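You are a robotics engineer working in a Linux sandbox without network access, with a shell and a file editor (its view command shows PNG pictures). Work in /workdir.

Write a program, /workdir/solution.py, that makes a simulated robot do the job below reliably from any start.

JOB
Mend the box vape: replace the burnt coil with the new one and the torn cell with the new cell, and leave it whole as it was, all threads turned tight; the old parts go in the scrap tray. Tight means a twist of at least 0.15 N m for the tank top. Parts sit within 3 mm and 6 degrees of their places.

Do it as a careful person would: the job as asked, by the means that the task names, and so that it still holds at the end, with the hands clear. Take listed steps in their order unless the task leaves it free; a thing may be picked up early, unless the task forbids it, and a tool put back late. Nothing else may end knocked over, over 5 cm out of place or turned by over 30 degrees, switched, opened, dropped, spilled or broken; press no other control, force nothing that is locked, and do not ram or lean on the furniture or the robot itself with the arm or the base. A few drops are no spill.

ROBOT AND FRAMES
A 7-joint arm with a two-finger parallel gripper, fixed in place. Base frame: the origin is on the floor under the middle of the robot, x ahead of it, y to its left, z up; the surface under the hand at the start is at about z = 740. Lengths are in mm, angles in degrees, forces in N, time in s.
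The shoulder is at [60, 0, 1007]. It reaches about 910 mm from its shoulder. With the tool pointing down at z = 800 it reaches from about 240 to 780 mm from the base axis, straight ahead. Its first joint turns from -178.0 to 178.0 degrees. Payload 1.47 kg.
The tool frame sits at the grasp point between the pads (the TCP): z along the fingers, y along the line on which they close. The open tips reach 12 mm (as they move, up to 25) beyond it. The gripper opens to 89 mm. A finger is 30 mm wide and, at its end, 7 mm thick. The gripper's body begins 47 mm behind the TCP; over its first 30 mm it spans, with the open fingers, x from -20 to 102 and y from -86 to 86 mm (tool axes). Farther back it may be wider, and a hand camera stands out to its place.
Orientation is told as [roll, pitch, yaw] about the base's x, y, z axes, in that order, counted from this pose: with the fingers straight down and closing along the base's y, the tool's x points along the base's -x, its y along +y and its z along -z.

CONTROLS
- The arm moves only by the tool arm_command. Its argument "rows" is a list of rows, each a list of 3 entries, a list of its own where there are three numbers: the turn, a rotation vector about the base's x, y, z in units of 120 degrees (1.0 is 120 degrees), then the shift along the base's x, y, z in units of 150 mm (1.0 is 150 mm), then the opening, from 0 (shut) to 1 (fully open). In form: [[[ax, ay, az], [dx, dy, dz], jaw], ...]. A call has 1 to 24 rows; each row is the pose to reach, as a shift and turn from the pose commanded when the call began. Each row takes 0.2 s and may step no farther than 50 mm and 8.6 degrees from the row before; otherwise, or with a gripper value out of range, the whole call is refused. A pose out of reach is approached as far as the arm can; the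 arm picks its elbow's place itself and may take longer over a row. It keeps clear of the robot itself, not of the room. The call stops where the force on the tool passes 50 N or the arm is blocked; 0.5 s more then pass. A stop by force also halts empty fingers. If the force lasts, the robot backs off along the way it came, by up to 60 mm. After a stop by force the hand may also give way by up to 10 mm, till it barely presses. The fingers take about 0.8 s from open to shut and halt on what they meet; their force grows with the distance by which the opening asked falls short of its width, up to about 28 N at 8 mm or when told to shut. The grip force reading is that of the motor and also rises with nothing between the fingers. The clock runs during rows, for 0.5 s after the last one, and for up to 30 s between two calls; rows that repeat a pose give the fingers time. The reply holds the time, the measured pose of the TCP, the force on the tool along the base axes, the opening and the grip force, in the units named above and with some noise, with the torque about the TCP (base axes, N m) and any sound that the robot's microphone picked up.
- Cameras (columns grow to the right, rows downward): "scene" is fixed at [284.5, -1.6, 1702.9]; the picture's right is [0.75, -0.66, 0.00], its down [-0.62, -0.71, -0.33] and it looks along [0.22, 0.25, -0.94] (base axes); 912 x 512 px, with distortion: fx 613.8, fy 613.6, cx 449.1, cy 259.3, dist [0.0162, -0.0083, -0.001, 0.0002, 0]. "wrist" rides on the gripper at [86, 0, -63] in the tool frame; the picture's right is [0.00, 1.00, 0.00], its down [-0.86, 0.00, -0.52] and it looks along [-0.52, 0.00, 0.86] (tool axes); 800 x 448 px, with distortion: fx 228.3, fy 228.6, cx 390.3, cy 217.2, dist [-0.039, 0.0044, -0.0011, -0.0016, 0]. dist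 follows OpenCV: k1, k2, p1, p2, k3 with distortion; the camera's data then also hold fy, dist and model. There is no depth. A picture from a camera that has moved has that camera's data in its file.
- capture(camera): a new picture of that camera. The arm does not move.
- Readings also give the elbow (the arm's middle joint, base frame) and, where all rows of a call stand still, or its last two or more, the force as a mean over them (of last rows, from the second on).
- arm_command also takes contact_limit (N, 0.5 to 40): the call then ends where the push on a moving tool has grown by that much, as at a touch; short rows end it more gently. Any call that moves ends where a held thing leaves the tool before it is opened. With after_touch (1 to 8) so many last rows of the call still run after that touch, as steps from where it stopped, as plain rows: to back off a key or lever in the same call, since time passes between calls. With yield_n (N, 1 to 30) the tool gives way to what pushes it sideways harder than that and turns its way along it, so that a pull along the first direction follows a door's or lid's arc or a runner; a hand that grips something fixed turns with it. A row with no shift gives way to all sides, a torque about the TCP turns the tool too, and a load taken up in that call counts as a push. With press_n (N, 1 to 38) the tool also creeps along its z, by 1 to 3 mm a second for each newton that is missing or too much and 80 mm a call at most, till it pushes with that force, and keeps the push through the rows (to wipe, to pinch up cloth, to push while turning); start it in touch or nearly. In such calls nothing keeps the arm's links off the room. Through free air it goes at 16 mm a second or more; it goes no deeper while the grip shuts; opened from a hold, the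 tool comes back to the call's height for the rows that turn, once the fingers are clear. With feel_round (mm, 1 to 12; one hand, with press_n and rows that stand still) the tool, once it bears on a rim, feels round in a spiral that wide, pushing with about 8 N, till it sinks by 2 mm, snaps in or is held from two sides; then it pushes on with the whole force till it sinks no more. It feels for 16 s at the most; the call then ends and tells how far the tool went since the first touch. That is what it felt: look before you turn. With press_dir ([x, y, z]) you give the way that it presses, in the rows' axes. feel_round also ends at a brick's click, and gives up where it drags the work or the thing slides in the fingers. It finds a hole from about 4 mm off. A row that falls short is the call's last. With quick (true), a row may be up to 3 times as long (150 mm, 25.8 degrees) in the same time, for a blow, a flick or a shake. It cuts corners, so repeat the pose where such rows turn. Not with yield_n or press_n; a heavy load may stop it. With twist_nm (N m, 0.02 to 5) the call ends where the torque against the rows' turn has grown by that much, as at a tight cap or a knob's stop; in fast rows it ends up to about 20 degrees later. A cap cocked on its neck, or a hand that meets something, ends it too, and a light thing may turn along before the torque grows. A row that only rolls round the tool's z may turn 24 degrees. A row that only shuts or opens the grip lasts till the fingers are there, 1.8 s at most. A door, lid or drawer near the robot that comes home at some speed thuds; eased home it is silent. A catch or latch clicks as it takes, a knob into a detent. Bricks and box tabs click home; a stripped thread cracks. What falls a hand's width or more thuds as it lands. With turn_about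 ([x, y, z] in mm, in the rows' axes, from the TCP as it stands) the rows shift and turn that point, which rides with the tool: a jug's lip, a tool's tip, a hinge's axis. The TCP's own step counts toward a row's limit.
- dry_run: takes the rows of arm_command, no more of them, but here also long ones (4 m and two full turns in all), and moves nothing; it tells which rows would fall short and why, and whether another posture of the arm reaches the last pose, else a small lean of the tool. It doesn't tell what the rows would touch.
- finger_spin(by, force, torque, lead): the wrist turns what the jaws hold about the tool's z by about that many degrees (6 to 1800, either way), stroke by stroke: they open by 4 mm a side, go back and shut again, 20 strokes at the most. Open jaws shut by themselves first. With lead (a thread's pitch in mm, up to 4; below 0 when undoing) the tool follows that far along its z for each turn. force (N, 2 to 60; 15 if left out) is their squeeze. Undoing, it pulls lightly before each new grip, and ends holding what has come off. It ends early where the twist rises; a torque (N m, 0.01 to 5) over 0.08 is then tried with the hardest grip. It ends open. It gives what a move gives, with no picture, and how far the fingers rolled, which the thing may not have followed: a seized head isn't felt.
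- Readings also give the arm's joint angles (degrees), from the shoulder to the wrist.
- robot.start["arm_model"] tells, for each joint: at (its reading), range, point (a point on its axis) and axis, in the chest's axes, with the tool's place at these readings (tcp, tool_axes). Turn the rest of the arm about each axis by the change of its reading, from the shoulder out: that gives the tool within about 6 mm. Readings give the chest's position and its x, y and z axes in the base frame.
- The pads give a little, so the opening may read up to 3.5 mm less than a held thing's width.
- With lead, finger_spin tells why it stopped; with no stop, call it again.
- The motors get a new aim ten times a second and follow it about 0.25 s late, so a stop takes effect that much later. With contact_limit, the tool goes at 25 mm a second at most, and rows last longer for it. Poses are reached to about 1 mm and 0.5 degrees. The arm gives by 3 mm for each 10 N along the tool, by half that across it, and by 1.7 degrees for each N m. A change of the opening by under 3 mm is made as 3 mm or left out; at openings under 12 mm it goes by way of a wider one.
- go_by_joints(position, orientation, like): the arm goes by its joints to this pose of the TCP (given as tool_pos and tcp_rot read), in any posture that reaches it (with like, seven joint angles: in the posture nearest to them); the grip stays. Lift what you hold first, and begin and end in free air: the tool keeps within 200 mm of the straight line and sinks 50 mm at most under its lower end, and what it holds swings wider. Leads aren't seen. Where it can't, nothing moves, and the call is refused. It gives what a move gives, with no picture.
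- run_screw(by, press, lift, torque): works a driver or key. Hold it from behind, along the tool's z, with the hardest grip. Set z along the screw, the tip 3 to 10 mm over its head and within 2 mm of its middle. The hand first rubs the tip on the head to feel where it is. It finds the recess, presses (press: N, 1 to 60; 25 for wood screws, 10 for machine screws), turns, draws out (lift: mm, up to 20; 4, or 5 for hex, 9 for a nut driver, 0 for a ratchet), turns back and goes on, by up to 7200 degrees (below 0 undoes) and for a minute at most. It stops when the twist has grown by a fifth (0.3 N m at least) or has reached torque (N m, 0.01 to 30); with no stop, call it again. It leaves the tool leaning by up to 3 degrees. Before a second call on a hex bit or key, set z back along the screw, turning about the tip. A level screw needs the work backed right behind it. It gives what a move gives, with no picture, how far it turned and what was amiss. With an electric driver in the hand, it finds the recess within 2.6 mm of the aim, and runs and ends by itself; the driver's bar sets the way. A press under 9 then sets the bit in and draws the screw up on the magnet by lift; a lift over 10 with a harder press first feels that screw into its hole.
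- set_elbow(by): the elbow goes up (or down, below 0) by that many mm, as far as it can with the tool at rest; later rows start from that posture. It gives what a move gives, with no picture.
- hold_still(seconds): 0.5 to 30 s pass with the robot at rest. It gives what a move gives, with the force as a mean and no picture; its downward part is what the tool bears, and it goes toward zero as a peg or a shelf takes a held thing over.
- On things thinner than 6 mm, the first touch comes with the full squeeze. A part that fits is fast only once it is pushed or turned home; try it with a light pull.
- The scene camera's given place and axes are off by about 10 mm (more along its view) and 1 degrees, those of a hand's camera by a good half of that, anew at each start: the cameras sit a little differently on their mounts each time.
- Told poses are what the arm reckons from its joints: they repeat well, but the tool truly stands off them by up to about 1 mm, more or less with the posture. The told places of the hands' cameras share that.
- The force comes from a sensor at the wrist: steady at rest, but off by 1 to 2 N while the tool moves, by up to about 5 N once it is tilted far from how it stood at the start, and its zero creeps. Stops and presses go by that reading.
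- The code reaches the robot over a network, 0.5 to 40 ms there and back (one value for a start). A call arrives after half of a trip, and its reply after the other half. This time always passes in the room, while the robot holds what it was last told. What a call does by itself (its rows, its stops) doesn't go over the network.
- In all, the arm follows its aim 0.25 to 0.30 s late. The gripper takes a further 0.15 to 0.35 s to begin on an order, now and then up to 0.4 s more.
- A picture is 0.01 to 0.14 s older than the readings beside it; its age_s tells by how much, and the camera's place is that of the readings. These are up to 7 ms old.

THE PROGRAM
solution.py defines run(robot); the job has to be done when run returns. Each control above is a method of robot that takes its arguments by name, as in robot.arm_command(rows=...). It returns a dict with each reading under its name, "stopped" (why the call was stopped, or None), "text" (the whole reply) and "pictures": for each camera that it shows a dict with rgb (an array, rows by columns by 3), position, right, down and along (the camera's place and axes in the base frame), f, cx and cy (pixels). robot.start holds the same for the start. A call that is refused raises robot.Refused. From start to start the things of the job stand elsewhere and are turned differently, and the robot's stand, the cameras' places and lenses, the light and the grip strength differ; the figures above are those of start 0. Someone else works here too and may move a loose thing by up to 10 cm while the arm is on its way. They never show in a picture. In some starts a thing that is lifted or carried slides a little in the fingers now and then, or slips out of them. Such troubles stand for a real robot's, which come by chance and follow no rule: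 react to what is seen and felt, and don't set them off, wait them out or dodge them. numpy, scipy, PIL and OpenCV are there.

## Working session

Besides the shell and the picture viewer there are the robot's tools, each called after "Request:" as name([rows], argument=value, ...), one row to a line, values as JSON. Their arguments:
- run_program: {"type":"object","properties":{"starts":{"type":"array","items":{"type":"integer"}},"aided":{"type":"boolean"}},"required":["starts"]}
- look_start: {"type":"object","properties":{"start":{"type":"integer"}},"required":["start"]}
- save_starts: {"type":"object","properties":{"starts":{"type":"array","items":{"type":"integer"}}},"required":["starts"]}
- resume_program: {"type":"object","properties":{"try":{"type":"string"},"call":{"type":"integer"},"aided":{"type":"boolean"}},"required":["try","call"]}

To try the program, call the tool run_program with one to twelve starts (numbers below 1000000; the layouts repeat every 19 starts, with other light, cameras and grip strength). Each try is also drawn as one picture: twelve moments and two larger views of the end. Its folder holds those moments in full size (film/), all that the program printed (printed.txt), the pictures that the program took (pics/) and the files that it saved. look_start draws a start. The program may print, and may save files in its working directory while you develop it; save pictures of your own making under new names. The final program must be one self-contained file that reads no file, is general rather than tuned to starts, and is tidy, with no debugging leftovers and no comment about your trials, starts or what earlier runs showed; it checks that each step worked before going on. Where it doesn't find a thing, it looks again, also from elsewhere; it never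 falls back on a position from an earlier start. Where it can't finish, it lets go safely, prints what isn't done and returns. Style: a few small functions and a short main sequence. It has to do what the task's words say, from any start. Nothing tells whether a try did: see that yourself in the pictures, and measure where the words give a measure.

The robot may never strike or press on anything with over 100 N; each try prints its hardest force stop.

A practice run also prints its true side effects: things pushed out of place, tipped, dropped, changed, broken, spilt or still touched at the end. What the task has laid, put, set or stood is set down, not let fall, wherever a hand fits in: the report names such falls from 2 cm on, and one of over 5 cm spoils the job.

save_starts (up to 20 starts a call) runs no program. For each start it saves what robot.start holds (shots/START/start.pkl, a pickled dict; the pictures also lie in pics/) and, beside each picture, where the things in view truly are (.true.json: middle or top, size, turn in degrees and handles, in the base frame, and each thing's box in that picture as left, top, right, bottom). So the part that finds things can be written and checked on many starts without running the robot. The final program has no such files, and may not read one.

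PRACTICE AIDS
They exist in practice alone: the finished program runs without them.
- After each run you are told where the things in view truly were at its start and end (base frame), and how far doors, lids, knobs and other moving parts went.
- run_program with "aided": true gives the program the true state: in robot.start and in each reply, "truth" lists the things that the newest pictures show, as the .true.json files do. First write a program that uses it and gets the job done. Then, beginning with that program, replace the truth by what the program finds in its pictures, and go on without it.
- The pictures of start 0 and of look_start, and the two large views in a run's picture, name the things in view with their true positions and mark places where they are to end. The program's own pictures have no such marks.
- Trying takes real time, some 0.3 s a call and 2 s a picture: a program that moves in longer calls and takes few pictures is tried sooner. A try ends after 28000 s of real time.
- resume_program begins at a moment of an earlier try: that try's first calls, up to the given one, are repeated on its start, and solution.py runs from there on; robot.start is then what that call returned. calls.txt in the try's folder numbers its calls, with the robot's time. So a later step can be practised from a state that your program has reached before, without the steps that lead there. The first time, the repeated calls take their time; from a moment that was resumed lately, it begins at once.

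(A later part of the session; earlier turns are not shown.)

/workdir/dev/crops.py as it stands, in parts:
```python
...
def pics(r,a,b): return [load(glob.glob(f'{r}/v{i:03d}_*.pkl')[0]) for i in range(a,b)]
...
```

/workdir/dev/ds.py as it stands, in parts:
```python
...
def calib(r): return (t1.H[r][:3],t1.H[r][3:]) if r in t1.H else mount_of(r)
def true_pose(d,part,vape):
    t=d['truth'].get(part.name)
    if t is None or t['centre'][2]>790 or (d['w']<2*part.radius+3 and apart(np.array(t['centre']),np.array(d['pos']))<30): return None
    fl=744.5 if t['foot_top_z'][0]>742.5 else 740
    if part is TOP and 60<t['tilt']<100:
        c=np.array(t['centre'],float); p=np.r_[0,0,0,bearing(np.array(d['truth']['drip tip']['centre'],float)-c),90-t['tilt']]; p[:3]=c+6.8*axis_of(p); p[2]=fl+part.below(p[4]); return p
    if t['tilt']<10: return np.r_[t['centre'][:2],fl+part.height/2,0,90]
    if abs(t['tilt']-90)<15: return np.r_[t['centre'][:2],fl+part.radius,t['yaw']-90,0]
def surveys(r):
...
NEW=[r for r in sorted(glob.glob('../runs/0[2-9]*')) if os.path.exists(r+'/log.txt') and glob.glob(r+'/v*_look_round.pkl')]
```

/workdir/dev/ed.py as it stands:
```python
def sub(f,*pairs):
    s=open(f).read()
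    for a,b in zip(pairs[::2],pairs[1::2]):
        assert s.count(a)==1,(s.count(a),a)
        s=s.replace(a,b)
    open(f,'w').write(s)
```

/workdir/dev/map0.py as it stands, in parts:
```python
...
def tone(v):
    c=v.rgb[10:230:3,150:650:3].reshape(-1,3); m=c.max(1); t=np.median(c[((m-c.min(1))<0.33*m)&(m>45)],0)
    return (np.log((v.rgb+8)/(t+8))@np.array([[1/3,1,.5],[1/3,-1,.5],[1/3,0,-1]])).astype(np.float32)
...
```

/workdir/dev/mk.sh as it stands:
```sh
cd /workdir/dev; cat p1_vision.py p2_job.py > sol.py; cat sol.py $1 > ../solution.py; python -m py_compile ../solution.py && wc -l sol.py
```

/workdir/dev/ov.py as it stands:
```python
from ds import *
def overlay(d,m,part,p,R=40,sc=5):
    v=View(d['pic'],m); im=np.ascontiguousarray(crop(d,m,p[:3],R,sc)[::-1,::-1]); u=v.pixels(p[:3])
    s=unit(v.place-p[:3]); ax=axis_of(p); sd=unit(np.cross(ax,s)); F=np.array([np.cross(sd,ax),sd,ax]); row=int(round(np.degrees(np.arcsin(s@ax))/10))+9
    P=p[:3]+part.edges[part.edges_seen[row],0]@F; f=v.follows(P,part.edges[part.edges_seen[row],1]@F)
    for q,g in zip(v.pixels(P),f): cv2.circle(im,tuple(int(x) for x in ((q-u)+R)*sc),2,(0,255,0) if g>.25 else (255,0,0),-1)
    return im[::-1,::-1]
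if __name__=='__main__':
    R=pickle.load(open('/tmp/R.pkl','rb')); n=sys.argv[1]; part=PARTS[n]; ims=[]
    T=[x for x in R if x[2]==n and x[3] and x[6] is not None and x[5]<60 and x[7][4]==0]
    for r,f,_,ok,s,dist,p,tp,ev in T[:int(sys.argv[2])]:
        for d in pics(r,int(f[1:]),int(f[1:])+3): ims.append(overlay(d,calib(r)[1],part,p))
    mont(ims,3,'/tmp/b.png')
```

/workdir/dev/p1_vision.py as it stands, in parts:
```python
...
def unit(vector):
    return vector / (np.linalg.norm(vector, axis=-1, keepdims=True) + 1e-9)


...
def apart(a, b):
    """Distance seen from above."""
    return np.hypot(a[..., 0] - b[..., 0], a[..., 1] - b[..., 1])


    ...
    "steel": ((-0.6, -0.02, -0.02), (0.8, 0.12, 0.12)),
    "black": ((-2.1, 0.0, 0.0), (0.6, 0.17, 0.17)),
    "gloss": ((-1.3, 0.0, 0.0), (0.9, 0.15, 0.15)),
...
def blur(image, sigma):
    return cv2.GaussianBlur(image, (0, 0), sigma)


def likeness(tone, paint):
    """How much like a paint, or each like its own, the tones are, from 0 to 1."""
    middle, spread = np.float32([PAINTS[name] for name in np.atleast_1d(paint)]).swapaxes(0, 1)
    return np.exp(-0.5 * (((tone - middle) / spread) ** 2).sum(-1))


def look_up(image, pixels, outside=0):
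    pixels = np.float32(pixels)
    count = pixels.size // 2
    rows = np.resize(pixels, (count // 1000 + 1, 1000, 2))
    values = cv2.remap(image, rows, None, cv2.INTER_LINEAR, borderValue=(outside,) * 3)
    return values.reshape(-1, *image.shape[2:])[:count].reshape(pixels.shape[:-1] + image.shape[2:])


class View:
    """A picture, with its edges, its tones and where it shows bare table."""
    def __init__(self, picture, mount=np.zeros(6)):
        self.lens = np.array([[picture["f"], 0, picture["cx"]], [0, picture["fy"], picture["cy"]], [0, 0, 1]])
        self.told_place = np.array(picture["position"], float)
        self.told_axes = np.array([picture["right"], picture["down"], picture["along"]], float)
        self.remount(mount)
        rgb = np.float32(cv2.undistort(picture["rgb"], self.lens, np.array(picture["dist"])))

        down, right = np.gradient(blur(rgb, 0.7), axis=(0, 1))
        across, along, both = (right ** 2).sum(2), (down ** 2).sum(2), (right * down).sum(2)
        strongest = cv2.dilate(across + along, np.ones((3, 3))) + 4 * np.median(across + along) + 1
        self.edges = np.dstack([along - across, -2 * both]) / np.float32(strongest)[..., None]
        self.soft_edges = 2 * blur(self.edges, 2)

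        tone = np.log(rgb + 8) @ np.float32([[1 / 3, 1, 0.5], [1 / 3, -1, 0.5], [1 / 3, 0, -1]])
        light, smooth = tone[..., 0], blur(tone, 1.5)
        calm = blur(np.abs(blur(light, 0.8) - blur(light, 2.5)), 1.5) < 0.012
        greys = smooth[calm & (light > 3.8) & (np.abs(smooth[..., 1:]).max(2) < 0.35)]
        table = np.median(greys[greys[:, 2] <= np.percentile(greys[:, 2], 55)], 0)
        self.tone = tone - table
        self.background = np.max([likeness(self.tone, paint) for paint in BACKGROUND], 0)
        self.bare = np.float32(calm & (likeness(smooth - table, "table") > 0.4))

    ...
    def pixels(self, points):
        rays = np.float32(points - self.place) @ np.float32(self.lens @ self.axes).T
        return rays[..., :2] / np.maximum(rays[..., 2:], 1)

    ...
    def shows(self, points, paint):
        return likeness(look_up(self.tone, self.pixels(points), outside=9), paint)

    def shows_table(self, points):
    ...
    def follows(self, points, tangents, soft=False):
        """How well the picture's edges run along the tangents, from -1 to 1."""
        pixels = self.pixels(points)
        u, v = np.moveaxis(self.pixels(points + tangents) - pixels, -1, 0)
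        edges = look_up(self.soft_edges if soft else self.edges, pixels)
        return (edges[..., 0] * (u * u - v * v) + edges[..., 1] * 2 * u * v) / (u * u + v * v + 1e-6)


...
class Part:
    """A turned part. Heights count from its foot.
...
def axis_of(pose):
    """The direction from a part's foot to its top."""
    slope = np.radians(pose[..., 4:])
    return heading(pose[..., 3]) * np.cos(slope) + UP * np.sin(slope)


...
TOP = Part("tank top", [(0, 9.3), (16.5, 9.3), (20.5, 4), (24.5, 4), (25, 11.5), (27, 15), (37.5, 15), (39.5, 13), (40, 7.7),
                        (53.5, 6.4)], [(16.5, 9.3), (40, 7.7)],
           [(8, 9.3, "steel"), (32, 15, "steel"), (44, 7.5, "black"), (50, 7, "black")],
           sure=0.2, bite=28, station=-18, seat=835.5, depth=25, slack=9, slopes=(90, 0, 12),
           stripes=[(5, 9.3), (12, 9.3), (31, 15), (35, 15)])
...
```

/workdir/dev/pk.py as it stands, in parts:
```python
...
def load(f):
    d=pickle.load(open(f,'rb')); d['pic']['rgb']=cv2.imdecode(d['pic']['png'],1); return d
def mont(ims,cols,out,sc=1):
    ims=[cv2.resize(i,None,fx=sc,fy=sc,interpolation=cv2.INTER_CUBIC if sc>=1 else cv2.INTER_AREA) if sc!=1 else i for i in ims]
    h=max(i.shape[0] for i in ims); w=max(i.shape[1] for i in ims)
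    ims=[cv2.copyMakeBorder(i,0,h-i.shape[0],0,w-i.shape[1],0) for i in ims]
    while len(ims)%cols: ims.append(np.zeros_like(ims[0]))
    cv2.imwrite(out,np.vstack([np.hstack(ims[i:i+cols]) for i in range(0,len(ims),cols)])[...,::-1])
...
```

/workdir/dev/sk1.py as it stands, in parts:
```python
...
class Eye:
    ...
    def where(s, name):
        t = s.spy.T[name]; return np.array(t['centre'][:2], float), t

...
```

```bash
cd /workdir/dev && cat > t14.py <<'E'
from ov import *
import collections
R=pickle.load(open('/tmp/R13.pkl','rb')); part=TOP
G=collections.defaultdict(list); PT=collections.defaultdict(list); ims=[]
for r,f,ok,s,dist,p,tp in R:
    if not ok or dist>120: continue
    m=calib(r)[1]; ds=pics(r,int(f[1:]),int(f[1:])+5)
    for d in ds:
        v=View(d['pic'],m); p=tp
        s=unit(v.place-p[:3]); ax=axis_of(p); sd=unit(np.cross(ax,s)); F=np.array([np.cross(sd,ax),sd,ax]); row=int(round(np.degrees(np.arcsin(s@ax))/10))+9
        E=part.edges[part.edges_seen[row]]; fo=v.follows(p[:3]+E[:,0]@F,E[:,1]@F)
        for e,g in zip(E,fo):
            h=e[0,2]+26.75
            if e[1,2]==1 and abs(e[0,0])<1e-6: G['flank',int(h//5*5)].append(g)
            elif e[1,2]==1: G['stripe',round(h)].append(g)
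            else: G['ring',round(h,1)].append(g)
        S=part.spots_seen[row]; t=look_up(v.tone,v.pixels(p[:3]+part.spots[S]@F))
        for q,x in zip(part.spots[S],t): PT[round(q[2]+26.75)].append(x)
    if len(ims)<20 and len(ims)//5==len({i for i in range(len(ims)//5)}) and (not ims or r!=last): ims+=[overlay(d,m,part,tp,40,4) for d in ds]; last=r
for k in sorted(G): print(k,len(G[k]),round(np.mean(G[k]),2))
for k in sorted(PT): print(k,np.mean(PT[k],0).round(2),np.std(PT[k],0).round(2))
mont(ims,5,'/tmp/b.png')
E
python t14.py
```

```text
('flank', 0) 400 0.26
('flank', 5) 600 0.32
('flank', 10) 600 0.32
('flank', 15) 306 0.05
('flank', 20) 188 -0.02
('flank', 25) 242 0.15
('flank', 30) 600 0.33
('flank', 35) 508 0.24
('flank', 40) 188 0.35
('flank', 45) 386 0.6
('flank', 50) 198 0.61
('ring', np.float64(0.0)) 1285 0.17
('ring', np.float64(16.5)) 1786 0.06
('ring', np.float64(20.5)) 108 -0.04
('ring', np.float64(24.5)) 42 -0.22
('ring', np.float64(25.0)) 490 0.2
('ring', np.float64(27.0)) 942 0.15
('ring', np.float64(37.5)) 770 0.14
('ring', np.float64(39.5)) 678 0.1
('ring', np.float64(40.0)) 997 0.26
('ring', np.float64(53.5)) 1034 0.42
('stripe', 5) 1300 0.36
('stripe', 12) 1298 0.37
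('stripe', 31) 1100 0.23
('stripe', 35) 1102 0.17
8 [-0.27  0.    0.01] [0.49 0.07 0.12]
32 [-0.09  0.02  0.04] [0.4  0.04 0.06]
44 [-1.75 -0.02 -0.07] [0.46 0.06 0.09]
50 [-1.55 -0.01 -0.07] [0.44 0.06 0.07]
```

View /tmp/b.png

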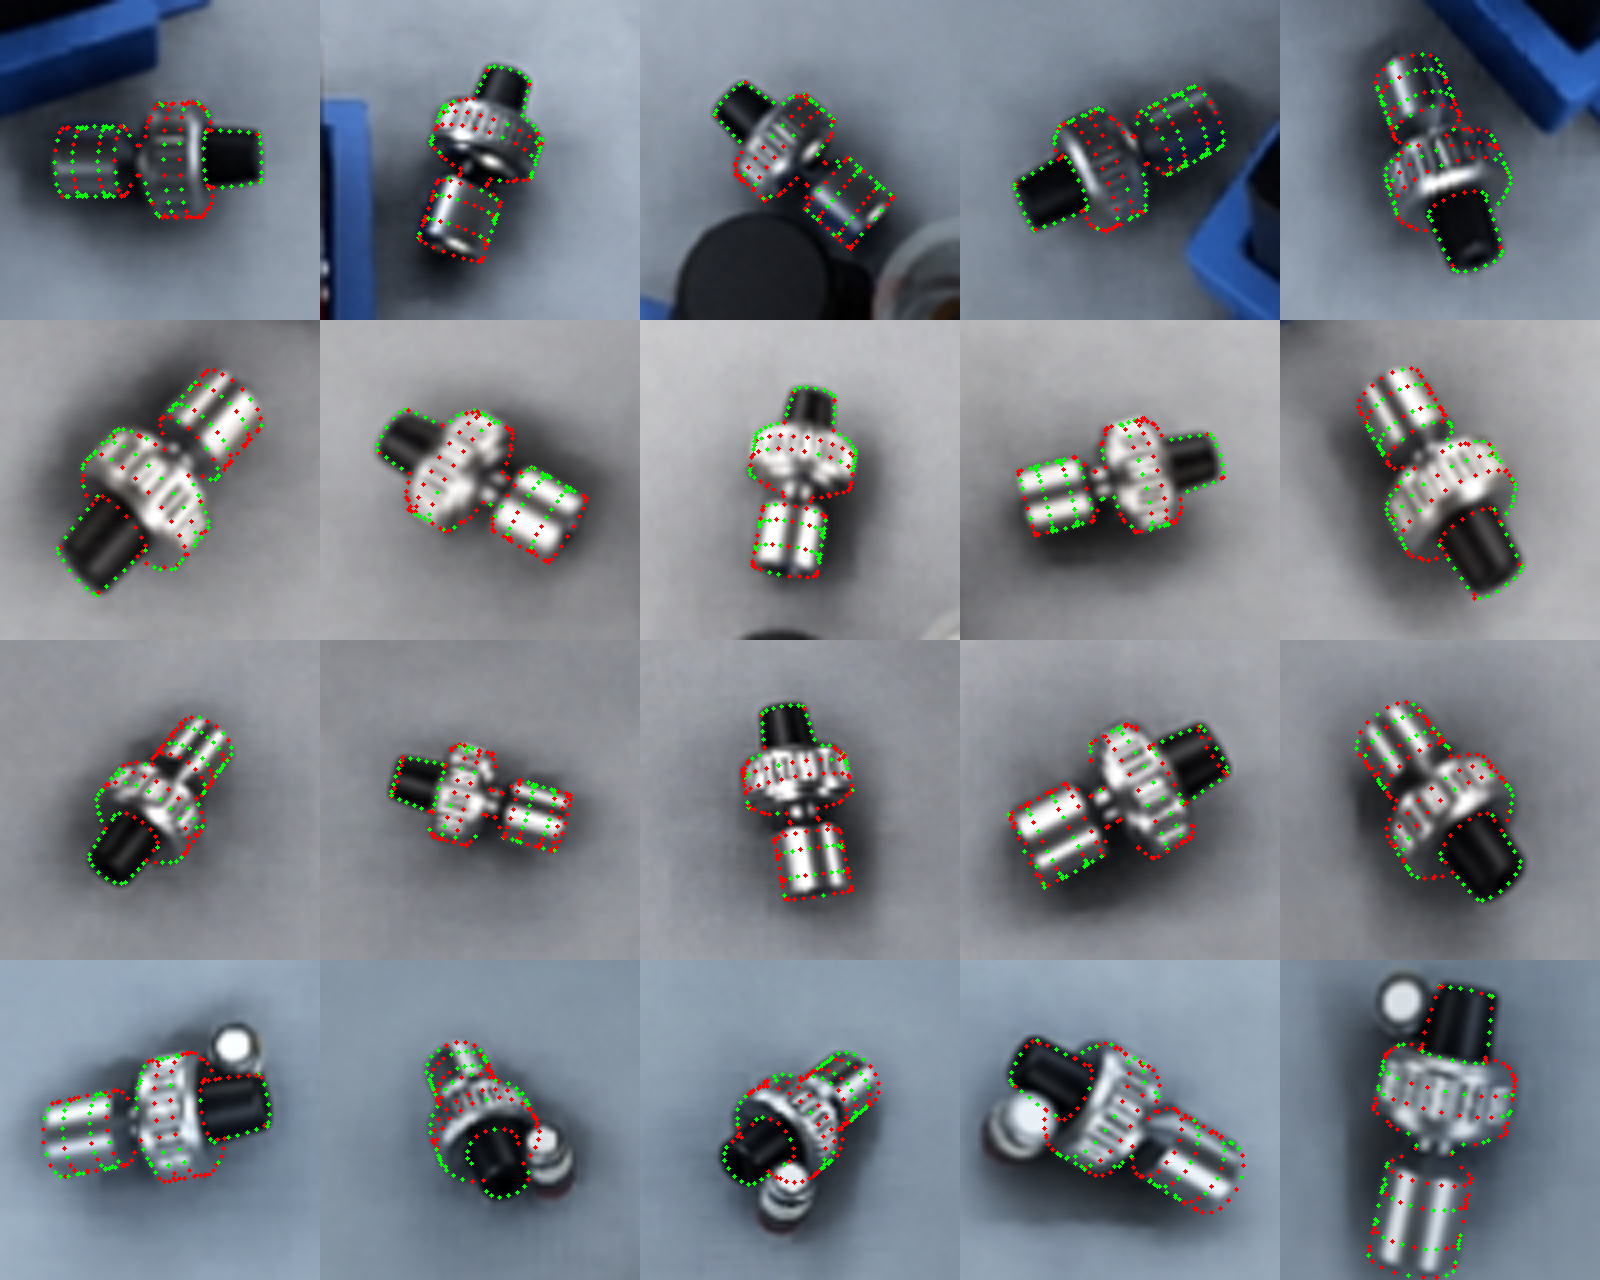

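```bash
cd /workdir/dev && cat > t15.py <<'E'
from ov import *
import collections
part=TOP; PT=collections.defaultdict(list)
items=[]
for r in NEW:
    if not any(k in r for k in ('035','037')): continue
    seen=set()
    for fs in surveys(r):
        d=load(fs[-1]); tp=true_pose(d,part,None)
        if tp is None or apart(tp,np.array(d['pos']))>100 or tuple(tp[:2]//5) in seen: continue
        seen.add(tuple(tp[:2]//5)); items.append((r,fs,tp))
print(len(items))
test=Part('x',list(zip(TOP.heights,TOP.radii)),[],[(h,r,'steel') for h,r in ((4,9.3),(12,9.3),(18.5,6.7),(29,15),(35,15),(38.5,14),(39.7,10.5),(44,7.3),(50,6.7),(53.5,4.5))],0,0,0,0,0,0)
for r,fs,p in items:
    m=calib(r)[1]
    for f in fs:
        d=load(f); v=View(d['pic'],m); light=v.tone[...,0].copy()
        busy=np.log(blur(np.abs(blur(light,0.8)-blur(light,2.5)),1.5)+0.003)
        T=np.dstack([v.tone,busy]).astype(np.float32)
        s=unit(v.place-p[:3]); ax=axis_of(p); sd=unit(np.cross(ax,s)); F=np.array([np.cross(sd,ax),sd,ax]); row=int(round(np.degrees(np.arcsin(s@ax))/10))+9
        S=test.spots_seen[row]; px=v.pixels(p[:3]+test.spots[S]@F); t=np.c_[look_up(v.tone,px),look_up(busy,px)]
        for q,x in zip(test.spots[S],t): PT['L' if p[4]<45 else 'S',round(q[2]+26.75,1)].append(x)
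        px=v.pixels(p[:3]+test.halo[test.halo_seen[row]]@F)
        for x in np.c_[look_up(v.tone,px),look_up(busy,px)]: PT['L' if p[4]<45 else 'S',99].append(x)
for k in sorted(PT): print(k,len(PT[k]),np.mean(PT[k],0).round(2),np.std(PT[k],0).round(2))
E
python t15.py
```

```text
41
('L', np.float64(4.0)) 425 [-0.27  0.   -0.   -1.77] [0.5  0.08 0.13 0.44]
('L', np.float64(12.0)) 425 [-0.27  0.    0.   -1.81] [0.51 0.07 0.12 0.51]
('L', np.float64(18.5)) 498 [-1.04 -0.03 -0.05 -1.35] [0.55 0.05 0.09 0.39]
('L', np.float64(29.0)) 425 [-0.17  0.02  0.03 -2.04] [0.44 0.04 0.09 0.42]
('L', np.float64(35.0)) 425 [-0.1   0.03  0.04 -2.12] [0.41 0.03 0.06 0.41]
('L', np.float64(38.5)) 489 [-0.31  0.01  0.02 -1.95] [0.44 0.04 0.09 0.69]
('L', np.float64(39.7)) 495 [-0.94 -0.01 -0.02 -1.65] [0.57 0.05 0.07 0.59]
('L', np.float64(44.0)) 425 [-1.74 -0.01 -0.07 -1.24] [0.48 0.06 0.08 0.32]
('L', np.float64(50.0)) 425 [-1.57 -0.01 -0.07 -1.36] [0.46 0.06 0.07 0.36]
('L', np.float64(53.5)) 408 [-1.75 -0.04 -0.1  -1.22] [0.47 0.07 0.09 0.39]
('L', 99) 4337 [-0.46 -0.01 -0.03 -3.14] [0.44 0.05 0.1  0.82]
('S', np.float64(4.0)) 267 [-0.79 -0.02 -0.04 -2.28] [0.29 0.02 0.03 0.29]
('S', np.float64(12.0)) 228 [-0.72 -0.03 -0.03 -2.3 ] [0.28 0.02 0.03 0.39]
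('S', np.float64(29.0)) 267 [-0.56 -0.02 -0.04 -2.42] [0.21 0.02 0.02 0.44]
('S', np.float64(35.0)) 267 [-0.36 -0.   -0.   -2.01] [0.24 0.02 0.03 0.46]
('S', np.float64(38.5)) 1386 [-0.39  0.01  0.01 -2.12] [0.44 0.04 0.06 0.58]
('S', np.float64(39.7)) 1161 [-0.83  0.02  0.03 -2.12] [0.59 0.02 0.03 0.57]
('S', np.float64(44.0)) 387 [-2.19  0.03 -0.   -1.3 ] [0.47 0.06 0.07 0.37]
('S', np.float64(50.0)) 345 [-2.15  0.02 -0.02 -1.58] [0.37 0.06 0.07 0.47]
('S', np.float64(53.5)) 1440 [-1.65  0.02 -0.03 -1.73] [0.41 0.05 0.06 0.52]
('S', 99) 3718 [-0.14 -0.01 -0.01 -3.42] [0.28 0.03 0.05 0.72]
```

```bash
cd /workdir/dev && python - <<'E'
from ed import sub
sub('p1_vision.py',
'''    "black": (''','''    "chrome": ((-0.2, 0.0, 0.0), (0.8, 0.1, 0.13)),
    "dark": ((-1.85, 0.0, -0.04), (0.65, 0.12, 0.14)),
    "black": (''',
'''        calm = blur(np.abs(blur(light, 0.8) - blur(light, 2.5)), 1.5) < 0.012
''','''        contrast = blur(np.abs(blur(light, 0.8) - blur(light, 2.5)), 1.5)
        calm, self.glints = contrast < 0.012, np.minimum(contrast / 0.1, 1) ** 2
''',
'''        return likeness(look_up(self.tone, self.pixels(points), outside=9), paint)
''','''        pixels = self.pixels(points)
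        glints = np.where(paint == "chrome", look_up(self.glints, pixels), 1)
        return likeness(look_up(self.tone, pixels, outside=9), paint) * glints
''',
'''[(8, 9.3, "steel"), (32, 15, "steel"), (44, 7.5, "black"), (50, 7, "black")]''',
'''[(4, 9.3, "chrome"), (13, 9.3, "chrome"), (32, 15, "chrome"), (38.5, 14, "chrome"), (44, 7.3, "dark"), (50, 6.7, "dark")]''')
E
sh mk.sh; time python t13.py "tank top" L 037; python t13.py "tank top" S 035
```

```text
1058 sol.py
30
037_start11 v107 d 4 s 0.22 err 3.3 ang 7 slope 12/12
037_start6 v056 d 5 s 0.28 err 0.1 ang 11 slope 0/11
037_start10 v102 d 5 s 0.34 err 0.3 ang 0 slope 12/12
037_start11 v115 d 5 s 0.21 err 2.3 ang 13 slope 0/12
037_start6 v064 d 7 s 0.32 err 0.8 ang 1 slope 12/12
037_start6 v017 d 11 s 0.30 err 0.8 ang 1 slope 12/11
037_start11 v101 d 13 s 0.22 err 2.5 ang 13 slope 0/12
037_start10 v096 d 14 s 0.33 err 0.7 ang 2 slope 12/12
037_start6 v077 d 16 s 0.32 err 0.2 ang 1 slope 12/11
037_start11 v054 d 23 s 0.19 err 5.0 ang 4 slope 12/12
037_start0 v018 d 24 s 0.20 err 0.2 ang 1 slope 12/12
037_start0 v012 d 27 s 0.23 err 0.7 ang 1 slope 12/12
037_start11 v150 d 38 s 0.26 err 0.2 ang 1 slope 12/12
037_start11 v162 d 45 s 0.19 err 6.1 ang 3 slope 0/0
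037_start3 v012 d 49 s 0.16 err 3.6 ang 12 slope 0/12
037_start1 v062 d 57 s 0.33 err 0.4 ang 2 slope 12/12
037_start10 v090 d 58 s 0.30 err 2.5 ang 7 slope 12/12
037_start11 v047 d 77 s 0.24 err 0.5 ang 0 slope 12/12
037_start6 v023 d 109 s 0.25 err 2.4 ang 5 slope 12/11
037_start11 v068 d 119 s 0.22 err 3.5 ang 8 slope 12/12
037_start6 v012 d 134 s 0.23 err 4.9 ang 11 slope 12/11
037_start0 v044 d 146 s 0.19 err 0.6 ang 0 slope 12/12
037_start10 v045 d 164 s 0.31 err 1.3 ang 13 slope 0/12
037_start11 v012 d 192 s 0.12 err 17.8 ang 37 slope 12/12
037_start0 v034 d 200 s 0.14 err 20.3 ang 150 slope 12/12
037_start10 v050 d 233 s 0.26 err 0.7 ang 12 slope 0/12
037_start0 v039 d 235 s 0.13 err 19.7 ang 141 slope 12/12
037_start11 v017 d 252 s 0.11 err 20.4 ang 75 slope 12/12
037_start10 v055 d 334 s 0.12 err 16.0 ang 126 slope 12/12
037_start11 v037 d 336 s 0.13 err 15.6 ang 98 slope 12/12
FALSE 208:0.14 211:0.13 158:0.11 88:0.10 65:0.10 119:0.10 305:0.10 96:0.10 178:0.09 101:0.09 63:0.09 172:0.09 111:0.09 104:0.09 198:0.09 187:0.09
35
035_start43 v039 d 3 s 0.36 err 0.2 ang 0 slope 90/90
035_start43 v050 d 3 s 0.36 err 0.9 ang 0 slope 90/90
035_start46 v039 d 3 s 0.31 err 1.5 ang 0 slope 90/90
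035_start44 v039 d 4 s 0.36 err 1.3 ang 0 slope 90/90
035_start42 v053 d 4 s 0.40 err 1.1 ang 0 slope 90/90
035_start53 v039 d 4 s 0.29 err 0.5 ang 0 slope 90/90
035_start50 v039 d 4 s 0.33 err 0.5 ang 0 slope 90/90
035_start45 v039 d 5 s 0.37 err 1.6 ang 0 slope 90/90
035_start46 v052 d 5 s 0.35 err 0.6 ang 0 slope 90/90
035_start41 v027 d 74 s 0.24 err 0.8 ang 0 slope 90/90
035_start51 v033 d 75 s 0.31 err 0.6 ang 0 slope 90/90
035_start49 v012 d 83 s 0.29 err 1.3 ang 0 slope 90/90
035_start48 v012 d 88 s 0.25 err 1.5 ang 0 slope 90/90
035_start48 v017 d 88 s 0.25 err 1.3 ang 0 slope 90/90
035_start52 v012 d 94 s 0.28 err 1.2 ang 0 slope 90/90
035_start52 v017 d 94 s 0.29 err 0.7 ang 0 slope 90/90
035_start43 v012 d 99 s 0.27 err 0.3 ang 0 slope 90/90
035_start53 v012 d 99 s 0.32 err 0.7 ang 0 slope 90/90
035_start42 v012 d 100 s 0.30 err 0.9 ang 0 slope 90/90
035_start46 v012 d 100 s 0.29 err 0.4 ang 0 slope 90/90
035_start50 v012 d 101 s 0.24 err 0.9 ang 0 slope 90/90
035_start49 v033 d 103 s 0.30 err 0.6 ang 0 slope 90/90
035_start44 v012 d 104 s 0.27 err 1.4 ang 0 slope 90/90
035_start51 v012 d 104 s 0.31 err 0.7 ang 0 slope 90/90
035_start45 v012 d 109 s 0.30 err 1.4 ang 0 slope 90/90
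035_start49 v027 d 126 s 0.32 err 1.8 ang 0 slope 90/90
035_start41 v012 d 130 s 0.25 err 1.0 ang 0 slope 90/90
035_start41 v033 d 147 s 0.26 err 2.3 ang 0 slope 90/90
035_start52 v027 d 158 s 0.22 err 0.9 ang 0 slope 90/90
035_start53 v027 d 179 s 0.29 err 0.5 ang 0 slope 90/90
035_start43 v027 d 191 s 0.25 err 0.3 ang 0 slope 90/90
035_start42 v027 d 218 s 0.28 err 0.1 ang 0 slope 90/90
035_start42 v033 d 218 s 0.28 err 1.0 ang 0 slope 90/90
035_start45 v027 d 291 s 0.16 err 3.1 ang 0 slope 90/90
035_start50 v027 d 297 s 0.10 err 2.2 ang 0 slope 90/90
FALSE 338:0.18 244:0.14 262:0.14 110:0.11 105:0.11 259:0.11 219:0.11 141:0.10 331:0.10 186:0.10 137:0.10 228:0.10 198:0.09 112:0.09 131:0.09 110:0.09
real	1m59.861s
user	3m15.702s
sys	0m0.970s
```

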